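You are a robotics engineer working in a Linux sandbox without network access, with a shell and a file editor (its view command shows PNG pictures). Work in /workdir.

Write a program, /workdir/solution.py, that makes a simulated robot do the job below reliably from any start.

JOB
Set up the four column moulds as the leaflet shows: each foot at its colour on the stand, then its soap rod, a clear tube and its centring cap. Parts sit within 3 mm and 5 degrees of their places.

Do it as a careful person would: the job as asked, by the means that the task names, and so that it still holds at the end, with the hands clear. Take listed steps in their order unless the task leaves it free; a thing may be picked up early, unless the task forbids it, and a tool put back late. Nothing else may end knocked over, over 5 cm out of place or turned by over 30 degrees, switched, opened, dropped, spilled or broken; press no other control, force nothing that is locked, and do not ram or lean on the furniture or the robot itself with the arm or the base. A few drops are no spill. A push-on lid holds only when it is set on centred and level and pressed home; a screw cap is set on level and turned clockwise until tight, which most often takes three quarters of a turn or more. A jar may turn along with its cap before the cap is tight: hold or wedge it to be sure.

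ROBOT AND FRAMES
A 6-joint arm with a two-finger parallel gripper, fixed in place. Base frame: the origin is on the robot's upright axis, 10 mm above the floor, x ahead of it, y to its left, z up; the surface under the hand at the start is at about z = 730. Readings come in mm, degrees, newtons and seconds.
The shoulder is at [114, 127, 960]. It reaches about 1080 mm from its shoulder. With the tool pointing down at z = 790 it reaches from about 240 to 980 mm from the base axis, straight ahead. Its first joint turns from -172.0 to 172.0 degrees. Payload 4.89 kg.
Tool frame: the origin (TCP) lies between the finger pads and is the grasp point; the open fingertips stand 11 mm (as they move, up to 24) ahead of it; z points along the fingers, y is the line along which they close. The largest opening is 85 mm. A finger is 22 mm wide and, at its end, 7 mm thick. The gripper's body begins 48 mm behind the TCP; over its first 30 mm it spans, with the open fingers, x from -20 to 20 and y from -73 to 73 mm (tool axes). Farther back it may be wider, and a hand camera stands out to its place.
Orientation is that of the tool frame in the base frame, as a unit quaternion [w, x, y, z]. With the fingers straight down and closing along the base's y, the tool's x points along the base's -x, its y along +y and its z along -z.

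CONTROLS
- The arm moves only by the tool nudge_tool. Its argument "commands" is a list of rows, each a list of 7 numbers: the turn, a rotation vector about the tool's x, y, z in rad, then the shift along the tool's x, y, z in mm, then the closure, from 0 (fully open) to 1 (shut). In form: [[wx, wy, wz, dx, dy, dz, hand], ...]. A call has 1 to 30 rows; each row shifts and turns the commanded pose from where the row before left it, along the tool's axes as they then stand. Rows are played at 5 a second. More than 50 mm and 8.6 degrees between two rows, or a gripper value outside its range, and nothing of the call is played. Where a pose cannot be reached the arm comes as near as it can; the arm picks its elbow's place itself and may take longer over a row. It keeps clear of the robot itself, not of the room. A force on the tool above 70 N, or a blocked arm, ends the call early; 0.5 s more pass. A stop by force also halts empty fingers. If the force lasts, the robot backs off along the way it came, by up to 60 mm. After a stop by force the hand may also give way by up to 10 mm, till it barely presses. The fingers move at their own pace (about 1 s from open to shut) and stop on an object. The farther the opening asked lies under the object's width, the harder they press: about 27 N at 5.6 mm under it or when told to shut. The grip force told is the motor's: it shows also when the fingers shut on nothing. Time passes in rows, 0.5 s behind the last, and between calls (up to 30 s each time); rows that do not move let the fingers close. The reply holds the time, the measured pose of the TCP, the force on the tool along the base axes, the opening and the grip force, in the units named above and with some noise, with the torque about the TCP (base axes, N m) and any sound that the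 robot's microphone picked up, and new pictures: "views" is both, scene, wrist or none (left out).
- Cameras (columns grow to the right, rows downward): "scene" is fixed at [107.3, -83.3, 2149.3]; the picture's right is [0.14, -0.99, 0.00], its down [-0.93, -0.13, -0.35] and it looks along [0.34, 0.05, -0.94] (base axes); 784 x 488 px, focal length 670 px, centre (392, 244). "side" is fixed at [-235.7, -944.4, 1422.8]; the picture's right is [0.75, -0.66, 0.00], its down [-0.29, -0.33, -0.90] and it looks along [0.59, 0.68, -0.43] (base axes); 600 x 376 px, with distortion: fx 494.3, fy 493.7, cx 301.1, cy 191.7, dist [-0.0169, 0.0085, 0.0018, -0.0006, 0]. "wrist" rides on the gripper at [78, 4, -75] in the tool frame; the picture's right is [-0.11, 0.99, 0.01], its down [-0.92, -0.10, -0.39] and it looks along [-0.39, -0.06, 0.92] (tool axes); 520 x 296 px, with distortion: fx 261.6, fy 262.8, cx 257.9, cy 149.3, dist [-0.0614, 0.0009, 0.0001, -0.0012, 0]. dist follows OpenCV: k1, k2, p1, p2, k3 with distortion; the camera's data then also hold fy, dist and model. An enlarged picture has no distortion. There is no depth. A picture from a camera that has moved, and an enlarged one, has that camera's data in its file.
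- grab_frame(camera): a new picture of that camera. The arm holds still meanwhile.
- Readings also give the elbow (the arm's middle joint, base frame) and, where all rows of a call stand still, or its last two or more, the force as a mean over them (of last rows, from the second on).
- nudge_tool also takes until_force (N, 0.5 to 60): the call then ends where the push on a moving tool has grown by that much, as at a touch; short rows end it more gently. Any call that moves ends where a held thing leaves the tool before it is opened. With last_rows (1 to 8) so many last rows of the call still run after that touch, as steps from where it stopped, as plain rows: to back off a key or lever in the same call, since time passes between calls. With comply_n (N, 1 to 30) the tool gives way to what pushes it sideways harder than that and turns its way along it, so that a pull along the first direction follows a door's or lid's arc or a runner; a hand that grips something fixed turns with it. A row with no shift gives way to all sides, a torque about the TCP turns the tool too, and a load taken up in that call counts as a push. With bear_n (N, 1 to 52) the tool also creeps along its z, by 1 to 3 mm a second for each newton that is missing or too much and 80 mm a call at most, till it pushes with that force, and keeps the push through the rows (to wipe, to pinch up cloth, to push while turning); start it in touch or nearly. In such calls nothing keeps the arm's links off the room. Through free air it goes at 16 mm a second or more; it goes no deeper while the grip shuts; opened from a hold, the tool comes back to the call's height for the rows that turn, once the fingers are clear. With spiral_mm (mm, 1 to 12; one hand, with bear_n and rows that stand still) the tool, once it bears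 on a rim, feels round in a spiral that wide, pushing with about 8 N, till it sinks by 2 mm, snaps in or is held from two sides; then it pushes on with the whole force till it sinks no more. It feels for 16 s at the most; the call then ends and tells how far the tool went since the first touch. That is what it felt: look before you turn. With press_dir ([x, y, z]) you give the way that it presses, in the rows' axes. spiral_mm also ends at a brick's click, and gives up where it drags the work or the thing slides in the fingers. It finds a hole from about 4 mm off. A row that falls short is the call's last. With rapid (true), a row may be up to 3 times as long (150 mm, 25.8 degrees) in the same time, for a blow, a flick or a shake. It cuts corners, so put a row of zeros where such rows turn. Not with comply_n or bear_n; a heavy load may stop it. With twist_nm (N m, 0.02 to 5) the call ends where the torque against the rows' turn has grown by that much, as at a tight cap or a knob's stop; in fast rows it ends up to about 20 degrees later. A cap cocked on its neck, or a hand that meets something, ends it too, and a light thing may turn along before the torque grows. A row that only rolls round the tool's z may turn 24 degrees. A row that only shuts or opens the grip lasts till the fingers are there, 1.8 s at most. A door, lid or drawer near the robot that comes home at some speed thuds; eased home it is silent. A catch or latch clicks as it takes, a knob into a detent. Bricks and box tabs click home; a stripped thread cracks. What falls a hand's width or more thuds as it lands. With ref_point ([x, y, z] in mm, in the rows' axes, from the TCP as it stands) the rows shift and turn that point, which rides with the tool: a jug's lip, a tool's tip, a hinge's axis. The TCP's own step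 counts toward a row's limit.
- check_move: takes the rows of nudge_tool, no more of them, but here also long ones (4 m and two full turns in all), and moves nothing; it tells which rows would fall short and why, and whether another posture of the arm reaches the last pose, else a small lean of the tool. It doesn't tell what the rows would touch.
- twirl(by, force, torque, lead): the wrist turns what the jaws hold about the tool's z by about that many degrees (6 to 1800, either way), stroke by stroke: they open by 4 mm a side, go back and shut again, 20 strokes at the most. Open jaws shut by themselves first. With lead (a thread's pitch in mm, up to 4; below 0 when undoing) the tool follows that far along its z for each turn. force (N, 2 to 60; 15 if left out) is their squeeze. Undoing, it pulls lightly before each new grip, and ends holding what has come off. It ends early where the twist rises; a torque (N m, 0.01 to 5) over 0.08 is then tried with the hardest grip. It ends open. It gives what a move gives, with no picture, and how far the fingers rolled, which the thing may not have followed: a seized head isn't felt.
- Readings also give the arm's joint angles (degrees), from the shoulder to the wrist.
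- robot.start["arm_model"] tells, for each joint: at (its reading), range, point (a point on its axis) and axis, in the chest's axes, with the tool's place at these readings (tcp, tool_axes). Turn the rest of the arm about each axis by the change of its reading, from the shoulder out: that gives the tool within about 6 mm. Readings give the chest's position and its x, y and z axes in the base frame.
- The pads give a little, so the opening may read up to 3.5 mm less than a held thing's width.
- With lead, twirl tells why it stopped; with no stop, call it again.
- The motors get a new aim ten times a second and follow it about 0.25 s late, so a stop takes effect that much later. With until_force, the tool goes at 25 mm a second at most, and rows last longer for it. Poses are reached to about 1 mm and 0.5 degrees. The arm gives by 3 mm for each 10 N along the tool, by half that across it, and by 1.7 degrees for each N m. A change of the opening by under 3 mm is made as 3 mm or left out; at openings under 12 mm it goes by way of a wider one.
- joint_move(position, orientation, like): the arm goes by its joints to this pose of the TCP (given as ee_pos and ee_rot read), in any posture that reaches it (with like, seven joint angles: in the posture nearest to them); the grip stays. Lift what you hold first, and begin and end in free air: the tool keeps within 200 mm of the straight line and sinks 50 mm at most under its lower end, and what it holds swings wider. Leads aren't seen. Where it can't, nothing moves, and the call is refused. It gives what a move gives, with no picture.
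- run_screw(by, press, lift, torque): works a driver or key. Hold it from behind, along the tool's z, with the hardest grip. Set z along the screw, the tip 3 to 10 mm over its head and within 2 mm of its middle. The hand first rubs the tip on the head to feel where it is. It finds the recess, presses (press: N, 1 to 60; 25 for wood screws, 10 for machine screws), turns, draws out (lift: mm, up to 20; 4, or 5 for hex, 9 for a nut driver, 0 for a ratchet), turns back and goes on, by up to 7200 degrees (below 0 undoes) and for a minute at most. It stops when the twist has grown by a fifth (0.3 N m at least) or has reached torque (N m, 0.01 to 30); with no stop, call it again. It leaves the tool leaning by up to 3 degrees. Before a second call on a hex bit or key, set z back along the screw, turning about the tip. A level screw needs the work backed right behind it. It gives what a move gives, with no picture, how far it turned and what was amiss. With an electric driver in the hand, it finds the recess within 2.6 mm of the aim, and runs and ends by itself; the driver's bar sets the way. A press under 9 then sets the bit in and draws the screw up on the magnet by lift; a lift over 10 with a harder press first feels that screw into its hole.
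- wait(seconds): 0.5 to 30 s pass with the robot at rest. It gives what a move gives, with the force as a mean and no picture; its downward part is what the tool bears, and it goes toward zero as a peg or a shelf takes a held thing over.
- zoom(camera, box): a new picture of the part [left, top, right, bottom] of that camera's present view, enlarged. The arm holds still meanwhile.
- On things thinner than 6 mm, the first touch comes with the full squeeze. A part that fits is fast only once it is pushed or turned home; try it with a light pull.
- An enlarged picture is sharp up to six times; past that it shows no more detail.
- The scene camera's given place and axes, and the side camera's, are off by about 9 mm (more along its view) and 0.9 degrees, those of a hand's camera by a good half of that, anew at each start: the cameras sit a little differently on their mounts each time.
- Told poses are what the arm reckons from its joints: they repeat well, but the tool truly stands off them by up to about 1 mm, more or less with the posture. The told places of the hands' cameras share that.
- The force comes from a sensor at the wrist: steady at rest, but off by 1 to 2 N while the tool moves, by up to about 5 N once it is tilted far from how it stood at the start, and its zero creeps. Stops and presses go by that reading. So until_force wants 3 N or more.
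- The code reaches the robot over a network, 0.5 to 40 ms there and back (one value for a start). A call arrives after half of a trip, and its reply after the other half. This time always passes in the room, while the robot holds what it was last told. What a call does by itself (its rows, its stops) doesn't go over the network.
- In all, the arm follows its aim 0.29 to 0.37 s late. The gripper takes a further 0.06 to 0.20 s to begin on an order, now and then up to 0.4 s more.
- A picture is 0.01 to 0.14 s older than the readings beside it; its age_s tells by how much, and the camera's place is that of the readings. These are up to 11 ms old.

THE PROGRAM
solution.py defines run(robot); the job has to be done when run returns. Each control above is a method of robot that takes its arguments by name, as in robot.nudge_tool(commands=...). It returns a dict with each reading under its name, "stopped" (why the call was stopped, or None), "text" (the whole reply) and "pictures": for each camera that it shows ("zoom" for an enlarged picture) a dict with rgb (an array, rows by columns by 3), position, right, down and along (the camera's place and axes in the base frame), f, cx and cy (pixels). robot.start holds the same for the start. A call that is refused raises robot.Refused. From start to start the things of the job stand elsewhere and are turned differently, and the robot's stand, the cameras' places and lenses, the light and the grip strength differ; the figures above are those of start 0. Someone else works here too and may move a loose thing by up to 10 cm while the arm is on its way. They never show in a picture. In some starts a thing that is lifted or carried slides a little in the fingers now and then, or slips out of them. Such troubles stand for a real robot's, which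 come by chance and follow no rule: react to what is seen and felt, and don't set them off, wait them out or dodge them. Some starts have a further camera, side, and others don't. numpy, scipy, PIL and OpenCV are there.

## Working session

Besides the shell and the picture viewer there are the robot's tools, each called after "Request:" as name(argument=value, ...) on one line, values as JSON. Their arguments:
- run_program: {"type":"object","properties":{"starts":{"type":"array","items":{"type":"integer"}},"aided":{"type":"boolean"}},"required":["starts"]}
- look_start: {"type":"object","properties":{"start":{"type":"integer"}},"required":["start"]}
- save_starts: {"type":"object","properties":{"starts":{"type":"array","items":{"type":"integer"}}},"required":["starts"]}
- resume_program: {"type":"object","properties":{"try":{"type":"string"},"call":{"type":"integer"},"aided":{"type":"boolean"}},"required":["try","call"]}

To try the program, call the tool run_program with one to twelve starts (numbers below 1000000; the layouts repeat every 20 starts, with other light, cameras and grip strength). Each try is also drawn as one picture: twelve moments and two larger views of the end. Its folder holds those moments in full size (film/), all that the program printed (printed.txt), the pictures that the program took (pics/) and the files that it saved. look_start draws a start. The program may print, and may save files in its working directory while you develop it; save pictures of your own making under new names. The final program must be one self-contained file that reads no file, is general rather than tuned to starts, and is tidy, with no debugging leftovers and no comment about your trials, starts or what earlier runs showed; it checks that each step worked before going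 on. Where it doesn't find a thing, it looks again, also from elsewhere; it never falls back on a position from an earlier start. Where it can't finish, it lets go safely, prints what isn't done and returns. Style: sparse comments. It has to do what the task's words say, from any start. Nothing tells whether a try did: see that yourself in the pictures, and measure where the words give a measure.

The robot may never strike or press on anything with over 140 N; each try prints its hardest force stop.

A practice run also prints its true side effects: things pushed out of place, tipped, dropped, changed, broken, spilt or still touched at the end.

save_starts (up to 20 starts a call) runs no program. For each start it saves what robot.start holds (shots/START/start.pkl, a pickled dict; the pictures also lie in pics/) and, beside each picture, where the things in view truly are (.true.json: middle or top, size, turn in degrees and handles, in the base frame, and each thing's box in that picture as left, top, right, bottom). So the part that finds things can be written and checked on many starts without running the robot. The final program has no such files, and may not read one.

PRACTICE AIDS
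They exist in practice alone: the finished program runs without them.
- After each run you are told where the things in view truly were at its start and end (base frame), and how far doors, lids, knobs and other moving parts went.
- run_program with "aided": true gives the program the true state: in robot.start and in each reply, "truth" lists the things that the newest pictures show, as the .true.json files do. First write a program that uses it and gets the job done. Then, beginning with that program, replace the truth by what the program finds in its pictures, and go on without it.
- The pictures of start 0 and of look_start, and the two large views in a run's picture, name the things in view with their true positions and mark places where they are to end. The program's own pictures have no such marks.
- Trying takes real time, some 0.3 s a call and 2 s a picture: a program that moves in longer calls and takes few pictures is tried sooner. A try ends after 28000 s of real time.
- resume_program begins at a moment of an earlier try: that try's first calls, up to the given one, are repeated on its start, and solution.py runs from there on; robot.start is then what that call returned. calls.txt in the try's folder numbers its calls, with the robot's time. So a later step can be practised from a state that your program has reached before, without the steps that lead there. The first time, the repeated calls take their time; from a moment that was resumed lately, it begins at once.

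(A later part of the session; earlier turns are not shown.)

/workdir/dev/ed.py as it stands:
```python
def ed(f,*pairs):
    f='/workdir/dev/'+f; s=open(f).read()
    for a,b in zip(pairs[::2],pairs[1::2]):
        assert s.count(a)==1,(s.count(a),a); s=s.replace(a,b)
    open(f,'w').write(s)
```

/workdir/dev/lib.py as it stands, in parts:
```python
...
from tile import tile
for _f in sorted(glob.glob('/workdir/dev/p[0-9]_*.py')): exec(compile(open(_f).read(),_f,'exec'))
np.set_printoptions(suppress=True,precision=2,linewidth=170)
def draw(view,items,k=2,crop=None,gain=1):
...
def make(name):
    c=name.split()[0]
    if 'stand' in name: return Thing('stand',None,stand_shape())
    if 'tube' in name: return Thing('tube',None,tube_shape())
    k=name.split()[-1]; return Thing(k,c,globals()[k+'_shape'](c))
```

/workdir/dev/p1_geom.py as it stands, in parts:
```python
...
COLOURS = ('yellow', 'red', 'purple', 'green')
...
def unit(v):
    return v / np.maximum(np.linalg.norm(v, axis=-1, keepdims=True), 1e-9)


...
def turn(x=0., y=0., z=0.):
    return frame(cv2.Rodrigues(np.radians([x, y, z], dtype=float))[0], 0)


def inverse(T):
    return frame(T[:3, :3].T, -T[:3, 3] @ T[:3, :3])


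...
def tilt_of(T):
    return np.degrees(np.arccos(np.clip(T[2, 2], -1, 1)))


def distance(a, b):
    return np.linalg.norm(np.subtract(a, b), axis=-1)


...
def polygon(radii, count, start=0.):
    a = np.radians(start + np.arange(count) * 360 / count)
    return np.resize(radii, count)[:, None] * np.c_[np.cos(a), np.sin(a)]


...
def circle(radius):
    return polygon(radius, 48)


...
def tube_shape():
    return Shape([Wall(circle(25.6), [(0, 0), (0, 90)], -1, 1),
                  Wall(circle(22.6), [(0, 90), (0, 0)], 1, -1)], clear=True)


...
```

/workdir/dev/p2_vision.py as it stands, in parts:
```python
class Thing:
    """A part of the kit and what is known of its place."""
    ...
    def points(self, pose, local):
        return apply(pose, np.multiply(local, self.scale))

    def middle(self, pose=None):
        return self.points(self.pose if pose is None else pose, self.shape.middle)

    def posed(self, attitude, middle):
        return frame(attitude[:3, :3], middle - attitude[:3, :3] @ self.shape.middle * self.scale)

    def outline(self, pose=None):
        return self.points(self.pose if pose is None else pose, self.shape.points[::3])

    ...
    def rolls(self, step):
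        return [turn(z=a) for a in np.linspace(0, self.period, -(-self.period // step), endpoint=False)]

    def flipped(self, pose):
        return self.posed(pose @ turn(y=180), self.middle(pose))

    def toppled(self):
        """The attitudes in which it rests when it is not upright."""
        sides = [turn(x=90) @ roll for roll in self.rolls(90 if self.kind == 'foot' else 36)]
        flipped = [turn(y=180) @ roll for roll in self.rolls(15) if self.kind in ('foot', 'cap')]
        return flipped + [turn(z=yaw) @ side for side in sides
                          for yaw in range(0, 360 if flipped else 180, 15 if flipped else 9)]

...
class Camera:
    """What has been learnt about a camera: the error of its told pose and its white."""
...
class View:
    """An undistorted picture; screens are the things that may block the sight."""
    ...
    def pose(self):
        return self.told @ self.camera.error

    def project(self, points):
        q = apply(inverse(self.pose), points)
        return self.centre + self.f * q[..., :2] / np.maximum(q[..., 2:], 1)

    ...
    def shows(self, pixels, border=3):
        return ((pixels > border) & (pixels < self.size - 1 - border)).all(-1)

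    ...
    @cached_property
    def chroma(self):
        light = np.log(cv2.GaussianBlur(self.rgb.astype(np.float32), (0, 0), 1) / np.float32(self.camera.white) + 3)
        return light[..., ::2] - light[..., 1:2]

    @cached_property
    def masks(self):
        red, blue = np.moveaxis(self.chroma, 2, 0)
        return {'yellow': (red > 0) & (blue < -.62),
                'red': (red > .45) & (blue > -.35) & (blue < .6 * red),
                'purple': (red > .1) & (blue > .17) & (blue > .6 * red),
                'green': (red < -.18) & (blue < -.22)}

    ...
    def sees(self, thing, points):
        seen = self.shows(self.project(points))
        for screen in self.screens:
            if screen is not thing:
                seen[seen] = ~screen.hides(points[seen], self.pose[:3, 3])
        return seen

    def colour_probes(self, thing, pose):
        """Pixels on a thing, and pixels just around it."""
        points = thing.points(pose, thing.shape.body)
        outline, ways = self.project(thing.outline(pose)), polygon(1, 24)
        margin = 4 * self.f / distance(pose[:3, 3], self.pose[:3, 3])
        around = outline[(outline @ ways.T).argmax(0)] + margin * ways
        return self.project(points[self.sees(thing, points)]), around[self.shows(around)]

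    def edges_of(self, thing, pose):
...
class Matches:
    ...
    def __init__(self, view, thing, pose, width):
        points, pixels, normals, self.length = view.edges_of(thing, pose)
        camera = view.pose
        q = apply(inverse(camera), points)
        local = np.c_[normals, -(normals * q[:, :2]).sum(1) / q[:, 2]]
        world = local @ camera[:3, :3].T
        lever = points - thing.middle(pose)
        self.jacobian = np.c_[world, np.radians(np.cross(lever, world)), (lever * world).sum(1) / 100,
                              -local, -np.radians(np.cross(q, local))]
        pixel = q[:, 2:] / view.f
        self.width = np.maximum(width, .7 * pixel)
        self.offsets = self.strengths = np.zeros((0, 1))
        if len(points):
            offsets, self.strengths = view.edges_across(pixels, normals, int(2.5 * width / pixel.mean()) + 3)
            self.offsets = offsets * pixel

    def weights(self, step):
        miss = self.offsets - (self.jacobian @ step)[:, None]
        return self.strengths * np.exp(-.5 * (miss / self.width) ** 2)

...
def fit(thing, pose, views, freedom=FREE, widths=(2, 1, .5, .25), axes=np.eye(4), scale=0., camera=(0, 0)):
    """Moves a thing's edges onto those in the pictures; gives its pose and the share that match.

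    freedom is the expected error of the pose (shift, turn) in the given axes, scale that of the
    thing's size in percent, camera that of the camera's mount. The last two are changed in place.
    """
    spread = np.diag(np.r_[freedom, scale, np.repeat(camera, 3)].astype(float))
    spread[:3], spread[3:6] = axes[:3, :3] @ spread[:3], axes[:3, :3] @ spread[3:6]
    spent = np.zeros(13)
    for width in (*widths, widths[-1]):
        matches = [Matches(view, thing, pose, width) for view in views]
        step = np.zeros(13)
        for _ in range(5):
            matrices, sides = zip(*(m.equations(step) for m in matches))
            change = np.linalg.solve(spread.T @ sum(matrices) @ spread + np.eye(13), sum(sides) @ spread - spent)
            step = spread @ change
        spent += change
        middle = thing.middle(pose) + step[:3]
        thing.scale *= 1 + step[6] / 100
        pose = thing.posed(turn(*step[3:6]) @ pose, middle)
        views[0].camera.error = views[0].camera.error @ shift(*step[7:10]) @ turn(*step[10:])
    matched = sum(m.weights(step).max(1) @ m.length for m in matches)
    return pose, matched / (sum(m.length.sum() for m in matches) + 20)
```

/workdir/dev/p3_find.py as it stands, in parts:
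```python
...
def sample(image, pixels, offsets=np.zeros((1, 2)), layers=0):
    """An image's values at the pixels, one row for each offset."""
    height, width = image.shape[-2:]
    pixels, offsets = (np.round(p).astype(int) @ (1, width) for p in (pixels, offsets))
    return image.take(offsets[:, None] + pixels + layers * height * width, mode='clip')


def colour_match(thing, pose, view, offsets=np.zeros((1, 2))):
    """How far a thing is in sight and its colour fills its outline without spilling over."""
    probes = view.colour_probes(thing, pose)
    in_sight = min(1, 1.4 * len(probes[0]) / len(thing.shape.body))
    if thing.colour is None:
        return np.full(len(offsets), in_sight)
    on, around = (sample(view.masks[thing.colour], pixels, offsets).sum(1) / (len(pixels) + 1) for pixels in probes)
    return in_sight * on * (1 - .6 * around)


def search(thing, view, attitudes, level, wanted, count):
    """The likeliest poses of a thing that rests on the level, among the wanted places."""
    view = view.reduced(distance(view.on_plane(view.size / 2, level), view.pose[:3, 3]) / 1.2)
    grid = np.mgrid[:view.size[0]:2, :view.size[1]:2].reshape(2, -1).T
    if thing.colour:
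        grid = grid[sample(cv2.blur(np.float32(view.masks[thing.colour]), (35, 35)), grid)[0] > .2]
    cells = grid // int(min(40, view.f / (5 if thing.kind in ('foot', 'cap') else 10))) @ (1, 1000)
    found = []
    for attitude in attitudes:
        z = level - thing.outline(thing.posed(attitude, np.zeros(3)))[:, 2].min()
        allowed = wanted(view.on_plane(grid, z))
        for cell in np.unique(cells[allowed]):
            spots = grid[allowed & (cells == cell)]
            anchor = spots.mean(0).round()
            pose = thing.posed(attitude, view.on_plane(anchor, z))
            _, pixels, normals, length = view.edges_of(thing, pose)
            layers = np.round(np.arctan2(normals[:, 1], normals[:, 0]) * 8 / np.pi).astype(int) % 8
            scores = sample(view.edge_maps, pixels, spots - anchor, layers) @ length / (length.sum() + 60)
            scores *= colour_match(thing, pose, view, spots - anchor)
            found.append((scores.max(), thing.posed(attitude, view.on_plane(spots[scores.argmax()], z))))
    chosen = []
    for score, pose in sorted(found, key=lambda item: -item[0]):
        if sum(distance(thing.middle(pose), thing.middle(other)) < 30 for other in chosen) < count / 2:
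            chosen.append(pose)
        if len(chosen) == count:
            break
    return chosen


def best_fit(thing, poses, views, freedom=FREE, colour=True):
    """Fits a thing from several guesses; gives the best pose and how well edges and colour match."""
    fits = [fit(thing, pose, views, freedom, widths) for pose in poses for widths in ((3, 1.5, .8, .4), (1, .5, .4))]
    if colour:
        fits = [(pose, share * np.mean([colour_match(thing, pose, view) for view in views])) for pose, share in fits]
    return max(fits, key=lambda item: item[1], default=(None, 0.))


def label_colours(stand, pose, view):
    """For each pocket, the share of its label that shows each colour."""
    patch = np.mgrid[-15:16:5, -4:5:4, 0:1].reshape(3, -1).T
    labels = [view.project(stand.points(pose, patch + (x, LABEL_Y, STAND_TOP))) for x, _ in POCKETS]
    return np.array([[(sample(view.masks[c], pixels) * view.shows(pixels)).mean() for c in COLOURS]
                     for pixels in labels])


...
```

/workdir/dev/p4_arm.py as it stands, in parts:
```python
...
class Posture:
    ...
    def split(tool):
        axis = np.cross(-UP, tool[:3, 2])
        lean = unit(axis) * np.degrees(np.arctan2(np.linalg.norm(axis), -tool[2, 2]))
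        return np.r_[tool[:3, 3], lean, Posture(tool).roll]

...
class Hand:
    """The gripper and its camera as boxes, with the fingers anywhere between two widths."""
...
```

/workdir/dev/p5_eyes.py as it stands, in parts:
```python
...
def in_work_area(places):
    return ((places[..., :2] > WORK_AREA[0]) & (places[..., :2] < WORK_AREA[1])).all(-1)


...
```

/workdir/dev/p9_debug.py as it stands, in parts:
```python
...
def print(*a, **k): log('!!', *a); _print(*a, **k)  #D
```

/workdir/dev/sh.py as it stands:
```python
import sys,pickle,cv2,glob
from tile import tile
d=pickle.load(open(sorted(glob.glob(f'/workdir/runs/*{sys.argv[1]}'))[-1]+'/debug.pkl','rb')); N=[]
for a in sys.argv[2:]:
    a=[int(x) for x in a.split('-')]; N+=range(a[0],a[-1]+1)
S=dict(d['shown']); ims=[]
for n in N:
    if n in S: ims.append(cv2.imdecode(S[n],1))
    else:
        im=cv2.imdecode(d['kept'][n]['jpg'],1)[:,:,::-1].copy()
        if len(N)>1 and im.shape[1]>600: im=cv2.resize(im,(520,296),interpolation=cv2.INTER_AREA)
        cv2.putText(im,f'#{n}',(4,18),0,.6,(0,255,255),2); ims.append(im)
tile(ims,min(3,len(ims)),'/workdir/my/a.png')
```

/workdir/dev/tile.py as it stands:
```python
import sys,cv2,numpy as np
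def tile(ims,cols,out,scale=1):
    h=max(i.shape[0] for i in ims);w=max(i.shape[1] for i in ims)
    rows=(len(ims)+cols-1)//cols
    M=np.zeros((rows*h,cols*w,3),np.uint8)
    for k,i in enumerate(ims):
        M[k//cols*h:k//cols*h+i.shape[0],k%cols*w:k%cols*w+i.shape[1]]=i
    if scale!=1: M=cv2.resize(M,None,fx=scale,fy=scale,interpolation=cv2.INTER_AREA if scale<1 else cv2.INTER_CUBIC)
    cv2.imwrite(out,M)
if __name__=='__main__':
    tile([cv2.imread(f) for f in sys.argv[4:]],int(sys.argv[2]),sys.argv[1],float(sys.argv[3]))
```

```bash
cd /workdir/dev
grep -h calibrated ../runs/010*/log.txt; grep -h -B3 -A4 '!! .* column' ../runs/010_start18/log.txt | cut -c1-120; echo; sed -n '/== rod 2/,/!! purple/p' ../runs/010_start10/log.txt | head -34| cut -c1-130
python3 - <<'E'
import pickle,cv2,numpy as np
from tile import tile
ims=[]
for s in (16,18,10,13):
    d=pickle.load(open(f'../runs/010_start{s}/debug.pkl','rb')); m=cv2.resize((d['map']*.8).astype(np.uint8),None,fx=5,fy=5,interpolation=0); m=np.dstack([m]*3)
    k=[k for k in d['kept'] if k['poses'][1] is not None][0]
    for P in k['poses']:
        if P is not None: cv2.circle(m,(int((P[1,3]+950)/3),int((P[0,3]-200)/3)),8,(0,200,255),1)
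    ims.append(m)
tile(ims,2,'../my/a.png')
E
```

```text
62 calibrated 0.57 scale 0.9699 [ 4.7  1.5 -3.5] [ 0.2 -0.0  0.1] #15 t0.0 ERR [-1.0  0.7 -0.2] 0.2
62 calibrated 0.54 scale 0.9852 [ 5.0  1.8 -3.5] [ 0.5  0.4 -0.0] #15 t0.0 ERR [-0.1  0.7  0.4] 0.4
61 calibrated 0.60 scale 0.9279 [-1.0 -0.4 -8.3] [-0.1  0.4 -0.2] #15 t0.0 ERR [ 0.4 -1.2 -0.0] -0.1
63 calibrated 0.55 scale 0.9472 [-4.8 -2.4 -6.3] [-0.7 -0.0  0.3] #15 t0.0 ERR [-0.5  1.8 -1.4] 0.1
446   inspect tube 0.40 #79 t91.4 ERR [ 45.1  97.3 -27.5] -1.9
446   plan cost 26.4 lean 46 45 w 48.5
459   hover 0.07 [ 0.0 -0.2  0.9] #80 t88.6 ERR [ 45.1  97.1 -26.6] 5.9
459 !! yellow column: the tube is no longer where it was
461 == tube 0
466   inspect tube 0.51 #81 t0.4 ERR [ 0.2  1.0 -1.0] -3.7
466   plan cost 0.8 lean 0 0 w 48.5
471   hover 0.58 [-0.2 -0.1 -0.5] #82 t0.0 ERR [ 0.0  0.9 -1.6] -3.4
--
635   inspect tube 0.56 #112 t90.7 ERR [-72.1 161.1  13.4] 7.2
635   plan cost 19.4 lean 59 30 w 48.5
646   hover 0.21 [ 0.0  1.8 -4.1] #113 t89.1 ERR [-72.1 162.9   9.3] 6.5
646 !! green column: the tube is no longer where it was
648 == tube 3
653   spot tube 6 0.34 #114 t4.3 ERR [-0.8 -6.4 -7.0] 3.2
653   spot tube 14 0.38 #114 t88.9 ERR [ -73.4 -181.0  -13.9] -1.1
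684   inspect tube 0.19 #115 t90.0 ERR [ -80.9 -163.2   -9.9] 2.8
--
743   inspect tube 0.55 #118 t90.8 ERR [-72.2 161.1  12.4] 3.3
743   plan cost 24.5 lean 61 30 w 48.5
750   hover 0.16 [-0.0  0.2 -0.6] #119 t90.9 ERR [-72.2 161.3  11.8] 6.8
750 !! green column: the tube is no longer where it was
752 == tube 3
756   spot tube 6 0.40 #120 t10.1 ERR [-0.0  1.5 -0.6] -7.1
760   inspect tube 0.58 #121 t9.3 ERR [ 0.2  0.9 -1.6] -3.1
760   plan cost 0.9 lean 9 0 w 48.5
--
866   inspect purple cap 0.63 #145 t0.6 ERR [ 0.1  1.5 -2.0] -0.2
866   plan cost 0.1 lean 1 0 w 54.9
869   hover 0.01 [-0.0 -0.0  0.1] #146 t0.6 ERR [50.0  4.5 -1.9] 0.8
869 !! purple column: the purple cap is no longer where it was
871 == cap 2
874   spot purple cap 6 0.43 #147 t1.6 ERR [-0.9  0.5 10.8] 0.1
877   inspect purple cap 0.61 #148 t0.4 ERR [-0.4  1.6 -1.8] 0.3
877   plan cost 0.3 lean 0 0 w 54.9

323 == rod 2
327   inspect purple rod 0.57 #62 t1.3 ERR [-0.1  1.2  3.5] -0.0
327   plan cost 7.7 lean 14 15 w 21.0
331   hover 0.57 [ 0.1  0.1 -2.2] #63 t0.4 ERR [-0.0  1.4  1.3] -0.3
337   grip 20.6 of 21.0 [0.0, 0.4, 1.1]
344   stand 0.39 [-0.1 -0.1  0.0]
347    astray [  3.0  -1.0 -21.6] [ 0.1 -0.2  0.2] "lbow: [179.9, -49.9, 1364.9]\njoints allow a turn about the tool's z of: [190.
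347   stand 0.39 [ 0.4 -0.0 -0.2]
347   hold 0.31 [ 4.4  1.1 -4.8] [-0.7  1.4 -0.5] #66 t1.3 ERR [ -0.9   1.1 -34.6] 0.4
350    stop row 1: the force on the tool chang [579.3, -127.9, 939.9] [0.2, 0.8, 5.8] 22.0
351   hold 0.36 [-7.2 -0.4 -8.0] [ 0.0 -6.3  0.6] #68 t5.3 ERR [  3.0  -0.1 -28.6] -0.2
351   support stand 0.55 [0.5 0.0 0.1] #68 t0.0 ERR [-75.9   8.3  -0.0] 0.2
351   support purple foot 0.33 [0.9 0.2 1.5] #68 t0.4 ERR [-75.1   8.5   1.1] 0.5
354    stop row 5: the force on the tool chang [580.2, -127.3, 940.3] [1.2, 0.4, 0.3] 22.0
355    stop row 4: the force on the tool chang [581.1, -127.7, 940.1] [1.0, 0.5, -0.3] 22.0
355   push 75.8 [ 9.4 -1.9]
357    stop row 4: the force on the tool chang [580.3, -127.5, 940.4] [2.0, 1.0, 0.4] 22.0
357   push 76.1 [ 7.8 -2.2]
358    stop row 5: the force on the tool chang [581.1, -126.8, 940.4] [1.3, 1.2, 0.8] 22.0
358   push 76.1 [ 8.1 -1.5]
358   hold 0.41 [ 3.7 -0.1 -6.3] [ 0.3 -0.8 -0.4] #70 t4.2 ERR [ -0.9  -0.1 -21.7] 0.3
358   support stand 0.58 [0.0 0.1 0.0] #70 t0.0 ERR [-76.4   8.4  -0.1] 0.1
358   support purple foot 0.34 [0.3 0.3 1.4] #70 t0.5 ERR [-75.8   8.6   1.1] 0.5
358   push 83.4 [ 6.9 -1.6]
361   hold 0.45 [ 2.4 -0.0 -4.1] [-0.3 -0.5  0.3] #72 t4.6 ERR [ -2.9   0.6 -17.8] -0.1
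361   support stand 0.57 [ 0.3  0.0 -0.0] #72 t0.0 ERR [-76.1   8.3  -0.2] 0.2
361   support purple foot 0.35 [0.5 0.3 1.4] #72 t0.4 ERR [-75.5   8.5   1.1] 0.5
363    stop row 4: the force on the tool chang [579.9, -126.9, 940.3] [1.0, 0.7, -0.8] 22.0
364    stop row 3: the force on the tool chang [580.7, -127.3, 940.3] [1.2, 0.9, -0.6] 22.0
364   push 87.1 [ 4.0 -2.1]
365    stop row 4: the force on the tool chang [580.9, -127.3, 940.3] [1.1, 1.1, -0.2] 22.0
365   push 87.1 [ 3.9 -1.9]
367    stop row 5: the force on the tool chang [581.1, -127.3, 940.3] [1.2, 0.9, -0.1] 22.0
367   push 87.1 [ 3.5 -1.7]
```

View /workdir/my/a.png

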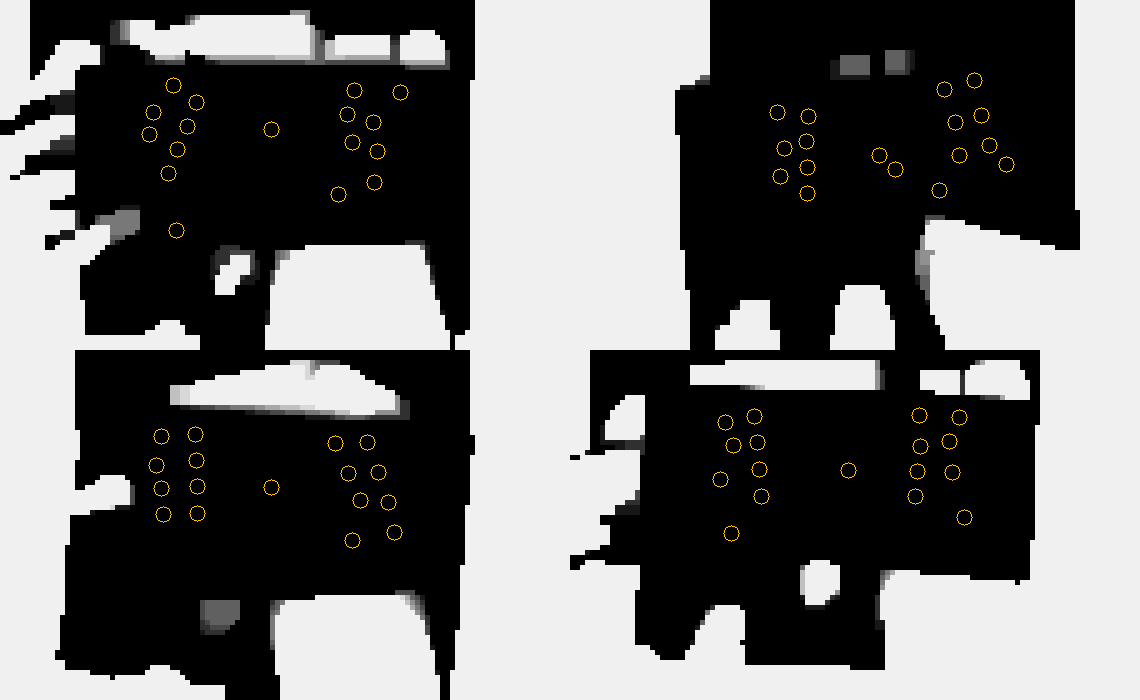

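```bash
cd /workdir/dev && grep 'spot tube' ../runs/010_start18/log.txt | head -12; python3 sh.py 010_start10 64 65 68; cp ../my/a.png ../my/b.png; python3 sh.py 010_start18 79 112 114 115 120 121; python3 -c "
import cv2,numpy as np
cv2.imwrite('../my/a.png',np.vstack([cv2.imread('../my/a.png'),cv2.imread('../my/b.png')]))"
```

```text
70   spot tube 6 0.57 #16 t0.7 ERR [-0.7 -0.2 -4.4] -1.5
70   spot tube 6 0.55 #16 t0.7 ERR [-0.3 -0.2 -6.1] -1.5
70   spot tube 6 0.52 #16 t0.6 ERR [-0.5 -1.3 -8.6] -7.2
70   spot tube 6 0.38 #16 t3.1 ERR [-0.5 -2.9  1.2] -5.1
70   spot tube 14 0.54 #16 t88.0 ERR [ 65.2 292.2 -63.1] -1.9
385   spot tube 6 0.25 #77 t7.5 ERR [-10.9 -26.7   1.9] 5.5
385   spot tube 14 0.40 #77 t99.0 ERR [219.2 495.0 -20.8] 3.9
417   spot tube 6 0.25 #78 t7.5 ERR [-10.9 -26.7   1.9] 5.5
417   spot tube 14 0.34 #78 t87.2 ERR [ 42.7 112.5 -27.3] -1.2
567   spot tube 6 0.36 #108 t9.9 ERR [ 0.4  0.8 -2.2] -6.8
567   spot tube 14 0.40 #108 t89.8 ERR [   7.8 -122.7  -52.8] -6.2
587   spot tube 6 0.36 #109 t9.9 ERR [ 0.4  0.8 -2.2] -6.8
```

View /workdir/my/a.png

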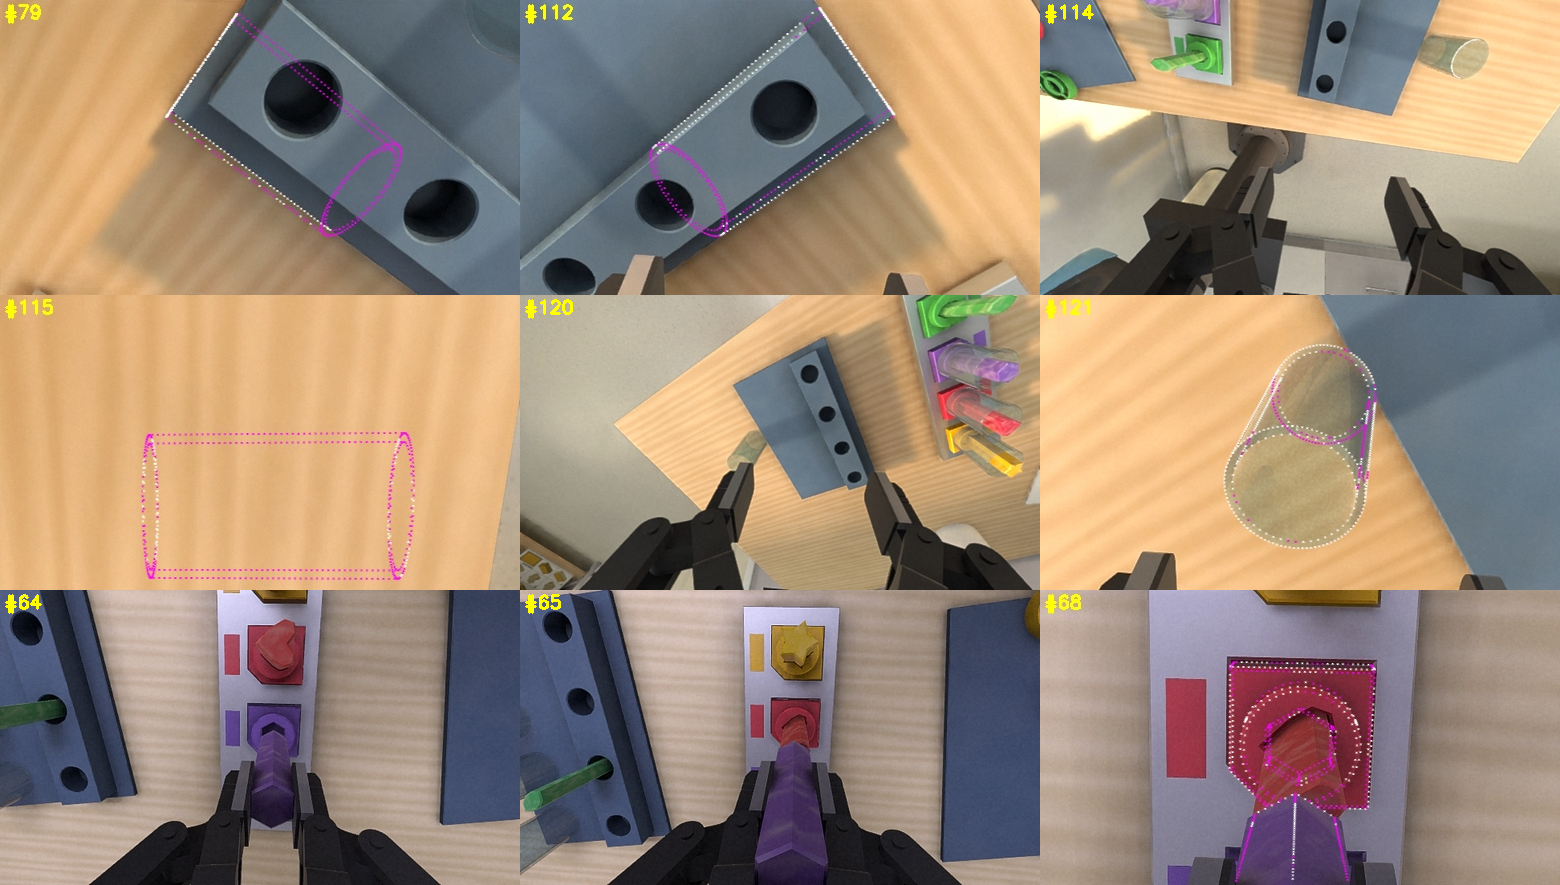

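```bash
cd /workdir/dev && sed -i "s/p\[0-9\]_\*.py/p[1-8]_*.py/" lib.py && cat >> lib.py <<'E'
def log(*a): pass
def load(run):
    d=pickle.load(open(sorted(glob.glob(f'/workdir/runs/*{run}'))[-1]+'/debug.pkl','rb')); d['C']={}
    for k,(e,w) in d['cams'].items(): c=d['C'][k]=Camera(); c.error,c.white=e,w
    return d
_TH=[]
def things(d,n=None):
    if not _TH: _TH.extend([make('stand')]+[make(f'{c} {k}') for k in ('foot','rod','cap') for c in COLOURS]+[Thing('tube',None,s) for s in [tube_shape()]*4])
    for i,t in enumerate(_TH): t.scale=d['scale']; t.pose=None if n is None else d['kept'][n]['poses'][i]
    return _TH
def view_of(d,n,screens=()):
    k=d['kept'][n]; r,dn,al,p=k['told'][:3].T; cx,cy=k['centre']+.5
    v=View(dict(rgb=cv2.imdecode(k['jpg'],1),f=k['f'],cx=cx,cy=cy,right=r,down=dn,along=al,position=p),d['C'][k['camera']],([Hand(k['tool'],k['width'],k['width'])] if k['camera']=='wrist' else [])+list(screens))
    v.tool=v.told@inverse(d['mount']); return v
E
cat > t10.py <<'E'
from lib import *
canvas=np.full((800,1500,3),255,np.uint8); cols=[(0,0,255),(0,160,0),(255,0,0),(0,150,220),(200,0,200),(0,0,0)]
A=[]
for r,run in enumerate(('010_start16','010_start18','010_start10','010_start13','009_start8','009_start2')):
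    d=load(run); n0=[i for i,k in enumerate(d['kept']) if k['camera']=='scene'][0]; T=things(d,n0+1)
    for n in [n0]+([0,1,2,7] if r<4 else []):
        v=view_of(d,n,T); L=np.log(cv2.GaussianBlur(v.rgb,(0,0),1)[...,1]+3.)
        for t in T[13:16]:
            if not v.sees(t,t.outline()).all(): continue
            o,ways=v.project(t.outline()),polygon(1,24); m=v.f/distance(t.middle(),v.pose[:3,3]); e=o[(o@ways.T).argmax(0)]
            f=lambda p:np.c_[sample(v.chroma[...,0].copy(),p)[0],sample(v.chroma[...,1].copy(),p)[0],sample(L,p)[0]]
            a,b=f(e+4*m*ways),f(e-6*m*ways); A.append(np.c_[a,b])
            for p,q in zip(a,b):
                for k,(x,y) in enumerate(((p[0],q[0]-p[0]),(p[1],q[1]-p[1]),(p[0]-p[1],q[2]-p[2]))): cv2.circle(canvas,(int(250+500*k+x*(400 if k<2 else 250)),int(400-y*800)),1,cols[r],-1)
for k in range(3): cv2.line(canvas,(250+500*k,0),(250+500*k,800),0)
for y in range(0,800,80): cv2.line(canvas,(0,y),(1500,y),(0,0,0) if y==400 else (210,210,210))
cv2.imwrite('../my/a.png',canvas)
E
python3 t10.py
```

```text
(no output)
```

View /workdir/my/a.png

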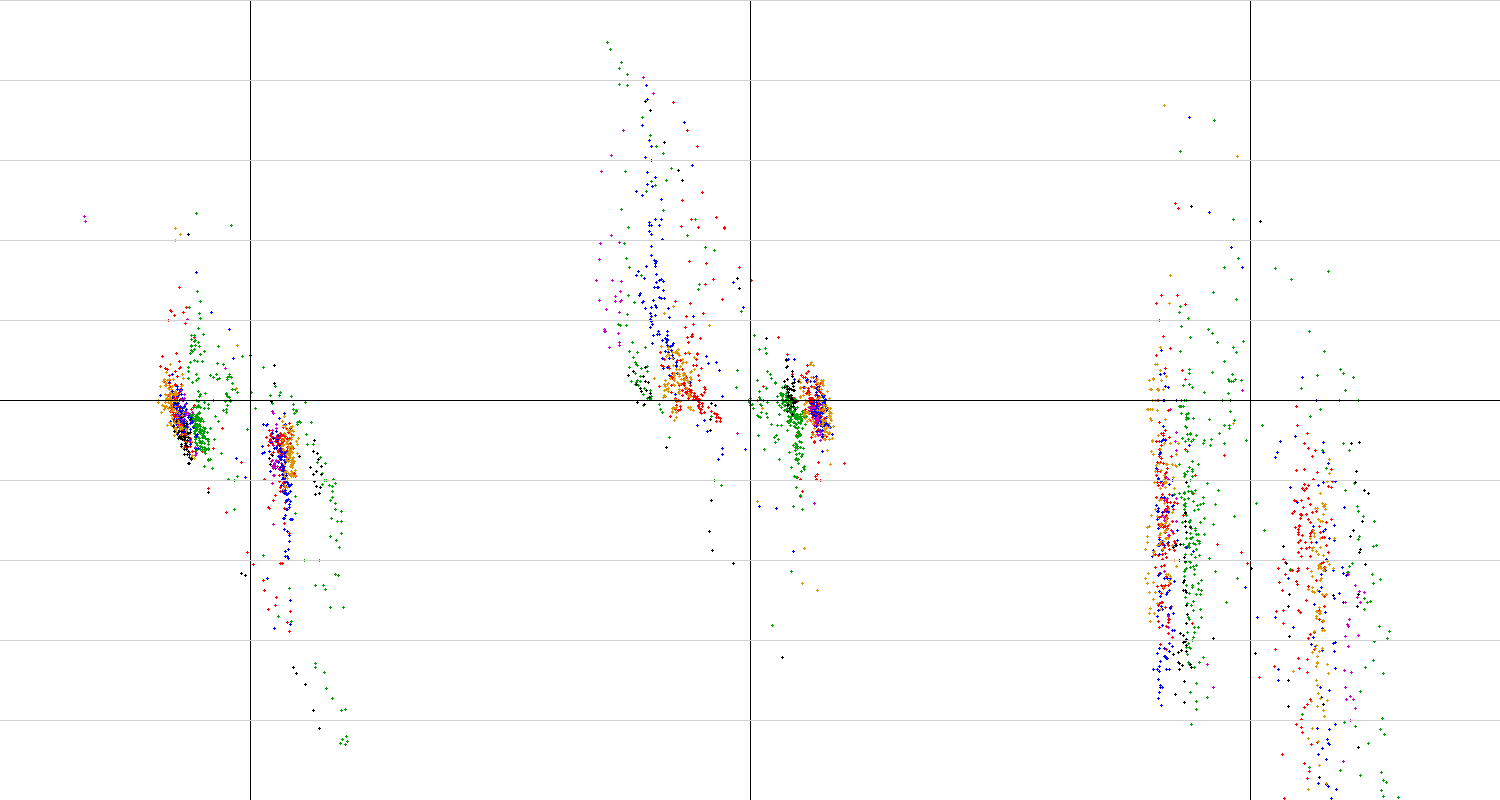

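```bash
cd /workdir/dev && python3 - <<'E'
from ed import ed
ed('p2_vision.py','''    def chroma(self):
        light = np.log(cv2.GaussianBlur(self.rgb.astype(np.float32), (0, 0), 1) / np.float32(self.camera.white) + 3)
        return light[..., ::2] - light[..., 1:2]
''','''    def tints(self):
        """Logarithms of red over green, of blue over green and of green."""
        light = np.log(cv2.GaussianBlur(self.rgb.astype(np.float32), (0, 0), 1) / np.float32(self.camera.white) + 3)
        red, green, blue = cv2.split(light)
        return red - green, blue - green, green
''','red, blue = np.moveaxis(self.chroma, 2, 0)','red, blue, _ = self.tints',
'''        """Pixels on a thing, and pixels just around it."""''','''        """Pixels on a thing, and pairs of pixels just inside and just outside its outline."""''',
'''        outline, ways = self.project(thing.outline(pose)), polygon(1, 24)
        margin = 4 * self.f / distance(pose[:3, 3], self.pose[:3, 3])
        around = outline[(outline @ ways.T).argmax(0)] + margin * ways
        return self.project(points[self.sees(thing, points)]), around[self.shows(around)]
''','''        hull = cv2.convexHull(np.float32(self.project(thing.outline(pose))))[:, 0]
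        sides = np.roll(hull, -1, 0) - hull
        ends = np.linalg.norm(sides, axis=1).cumsum()
        marks = np.linspace(0, ends[-1], 32, endpoint=False)
        side = ends.searchsorted(marks)
        rim = (hull + sides)[side] - unit(sides[side]) * (ends[side] - marks)[:, None]
        outward = unit(sides[side, ::-1] * (1, -1)) * 4 * self.f / distance(pose[:3, 3], self.pose[:3, 3])
        shown = self.shows(rim + outward)
        return self.project(points[self.sees(thing, points)]), (rim - outward)[shown], (rim + outward)[shown]
''','''        pixel = q[:, 2:] / view.f
''','''        pixel = q[:, 2:] / view.f
        self.sectors = unit(pixels - view.project(thing.middle(pose))) @ polygon(1, 8).T > .7
''','''    matched = sum(m.weights(step).max(1) @ m.length for m in matches)
    return pose, matched / (sum(m.length.sum() for m in matches) + 20)
''','''    matched = sum(m.weights(step).max(1) * m.length @ m.sectors for m in matches)
    lengths = sum(m.length @ m.sectors for m in matches)
    return pose, (np.sqrt(matched * lengths).sum() / (lengths.sum() + 20)) ** 2
''')
ed('p3_find.py','''    if thing.colour is None:
        return np.full(len(offsets), in_sight)
    on, around = (sample(view.masks[thing.colour], pixels, offsets).sum(1) / (len(pixels) + 1) for pixels in probes)
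    return in_sight * on * (1 - .6 * around)
''','''    if thing.colour:
        on, _, around = (sample(view.masks[thing.colour], p, offsets).sum(1) / (len(p) + 1) for p in probes)
        return in_sight * on * (1 - .6 * around)
    # A clear tube makes what is behind it a little darker and greener.
    red, blue, light = (sample(tint, probes[1], offsets) - sample(tint, probes[2], offsets) for tint in view.tints)
    tinged = (red + light / 3 < -.015) & (blue < .25) & (light > -.75)
    return in_sight * np.minimum(1, 1.4 * tinged.sum(1) / (len(probes[1]) + 1))
''','''def label_colours(''','''def settle(thing, guesses, view, level):
    """The best fit of a loose thing, which may stand askew on an edge or lie on its other face."""
    pose, match = best_fit(thing, guesses, [view], (10, 10, 10, 4, 4, 20))
    if match > .12:
        rivals = [thing.posed(turn(*10 * way, 0) @ pose, thing.middle(pose)) for way in polygon(1, 6)]
        pose, match = best_fit(thing, [pose] + rivals + [thing.flipped(pose)] * (thing.kind == 'cap'), [view])
        match *= thing.outline(pose)[:, 2].min() > level - 22
    return pose, match


def label_colours(''','< count / 2:','< 3:')
E
cat > t11.py <<'E'
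from lib import *
for run in sys.argv[1:]:
    d=load(run); n0=[i for i,k in enumerate(d['kept']) if k['camera']=='scene'][0]; T=things(d,n0+1); tube=T[13]
    X=[t.middle() for t in T[13:] if t.pose is not None]
    if '18' in run: X[3]=(628,-401,792)
    if 'start2' in run: X[3]=(721,-471,756)
    for t in T[13:]: t.pose=None
    for n in [n0]+([1,2,7] if n0>10 else []):
        v=view_of(d,n,T if n!=n0 else ()); tk=KDTree([t.middle()[:2] for t in T[:13]]); R=[]; t0=time.time()
        for att in (tube.rolls(15),tube.toppled()):
            C=search(tube,v,att,d['table']+5,lambda p:in_work_area(p)&(tk.query(p[:,:2])[0]>35),18)
            while C:
                g=[c for c in C if distance(tube.middle(c),tube.middle(C[0]))<30]; C=[c for c in C if distance(tube.middle(c),tube.middle(g[0]))>=30]
                P,s=settle(tube,g,v,d['table']); R.append((distance(X,tube.middle(P)).min()<16,s,colour_match(tube,P,v)[0],tilt_of(P)>45))
        f=lambda r:f'{r[1]:.2f}({r[2]:.1f}{"L"*int(r[3])})'
        print(run,n,'true',*[f(r) for r in sorted(R)[::-1] if r[0]],'| false',*[f(r) for r in sorted(R)[::-1] if not r[0]][:3],round(time.time()-t0))
E
python3 t11.py 010_start18 010_start16 009_start2 & python3 t11.py 010_start10 010_start13 009_start8; wait
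```

```text
010_start10 16 true 0.66(1.0) 0.64(1.0) 0.61(1.0) 0.60(1.0) | false 0.50(0.9L) 0.40(1.0L) 0.34(1.0L) 26
010_start10 1 true 0.24(1.0) 0.24(1.0) 0.21(0.8) | false 0.21(1.0L) 0.20(1.0L) 0.19(0.9L) 20
010_start10 2 true 0.30(1.0) 0.24(1.0) 0.24(0.9) | false 0.39(0.8L) 0.23(0.8L) 0.14(0.8L) 18
010_start10 7 true 0.40(1.0) 0.40(1.0) 0.33(1.0) 0.31(1.0L) 0.31(1.0L) 0.30(1.0) 0.26(1.0L) | false 0.34(0.8L) 0.27(1.0L) 0.22(1.0L) 23
010_start13 16 true 0.58(1.0) 0.55(1.0) 0.55(1.0) 0.51(1.0) | false 0.36(1.0L) 0.34(0.8L) 0.32(0.9L) 23
010_start13 1 true 0.24(0.8) 0.23(1.0) 0.21(1.0L) 0.15(0.6) | false 0.22(1.0L) 0.22(0.7L) 0.20(0.6L) 19
010_start13 2 true 0.38(1.0) 0.37(1.0) 0.28(1.0) 0.16(0.6) | false 0.23(0.9L) 0.22(0.6L) 0.19(0.8L) 19
010_start13 7 true 0.42(1.0) 0.40(1.0) 0.35(1.0) 0.32(1.0L) 0.28(1.0) 0.28(1.0L) 0.27(1.0L) | false 0.42(0.9L) 0.26(1.0L) 0.22(0.8) 25
009_start8 8 true 0.58(1.0) 0.57(1.0) 0.53(1.0) 0.51(1.0) 0.22(1.0L) | false 0.46(1.0L) 0.45(1.0L) 0.44(0.9L) 20
010_start18 16 true 0.58(1.0) 0.55(1.0) 0.53(1.0) 0.52(1.0) 0.25(1.0L) | false 0.52(1.0L) 0.50(0.9L) 0.49(1.0L) 23
010_start18 1 true 0.41(1.0) 0.30(0.9) 0.30(1.0L) 0.17(1.0L) | false 0.33(0.8L) 0.27(0.7L) 0.18(1.0) 23
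010_start18 2 true 0.32(1.0) 0.17(0.5) 0.11(0.4) | false 0.18(0.8L) 0.18(0.7L) 0.17(1.0L) 20
010_start18 7 true 0.47(1.0) 0.32(1.0) 0.31(1.0) 0.29(1.0) 0.16(1.0L) | false 0.37(0.9L) 0.36(0.9L) 0.31(1.0L) 26
010_start16 16 true 0.53(1.0) 0.51(1.0) 0.48(1.0) 0.48(1.0) 0.21(0.9L) | false 0.38(0.9L) 0.35(1.0L) 0.32(1.0L) 23
010_start16 1 true 0.29(0.6) 0.27(1.0) | false 0.26(0.7L) 0.25(1.0L) 0.23(0.8L) 23
010_start16 2 true 0.51(1.0) 0.33(1.0) 0.31(1.0) 0.30(1.0) | false 0.44(1.0L) 0.35(0.9L) 0.24(0.7L) 20
010_start16 7 true 0.49(1.0) 0.42(1.0L) 0.41(1.0) 0.40(1.0) 0.38(1.0L) 0.34(1.0L) 0.33(1.0) | false 0.40(1.0L) 0.29(0.8L) 0.28(1.0) 25
009_start2 8 true 0.68(1.0L) 0.60(1.0) 0.58(1.0) 0.49(1.0) 0.20(1.0L) | false 0.38(0.9L) 0.31(0.9L) 0.27(0.8L) 22
```

```bash
cd /workdir/dev && cat > t12.py <<'E'
from lib import *
ims=[];OUT=[]
for run in sys.argv[2:]:
    d=load(run); n=n0=[i for i,k in enumerate(d['kept']) if k['camera']=='scene'][0]; T=things(d,n0+1); tube=Thing('tube',None,T[13].shape); tube.scale=d['scale']
    v=view_of(d,n); tk=KDTree([t.middle()[:2] for t in T[:16]]); R=[]
    C=search(tube,v,tube.toppled(),d['table']+5,lambda p:in_work_area(p)&(tk.query(p[:,:2])[0]>35),18)
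    while C:
        g=[c for c in C if distance(tube.middle(c),tube.middle(C[0]))<30]; C=[c for c in C if distance(tube.middle(c),tube.middle(g[0]))>=30]
        R.append(settle(tube,g,v,d['table']))
    for P,s in sorted(R,key=lambda r:-r[1])[:3]:
        im=draw(v,[(tube,P)],1.4,(260,260)); cv2.putText(im,f'{s:.2f} z{tube.middle(P)[2]-d["table"]:.0f} t{tilt_of(P):.0f}',(5,20),0,.7,(0,0,255),2); ims.append(im)
tile(ims,3,sys.argv[1])
E
python3 t12.py ../my/b.png 010_start18 010_start16 009_start2 & python3 t12.py ../my/c.png 010_start10 010_start13 009_start8; wait; python3 tile.py ../my/a.png 2 1 ../my/b.png ../my/c.png
```

```text
(no output)
```

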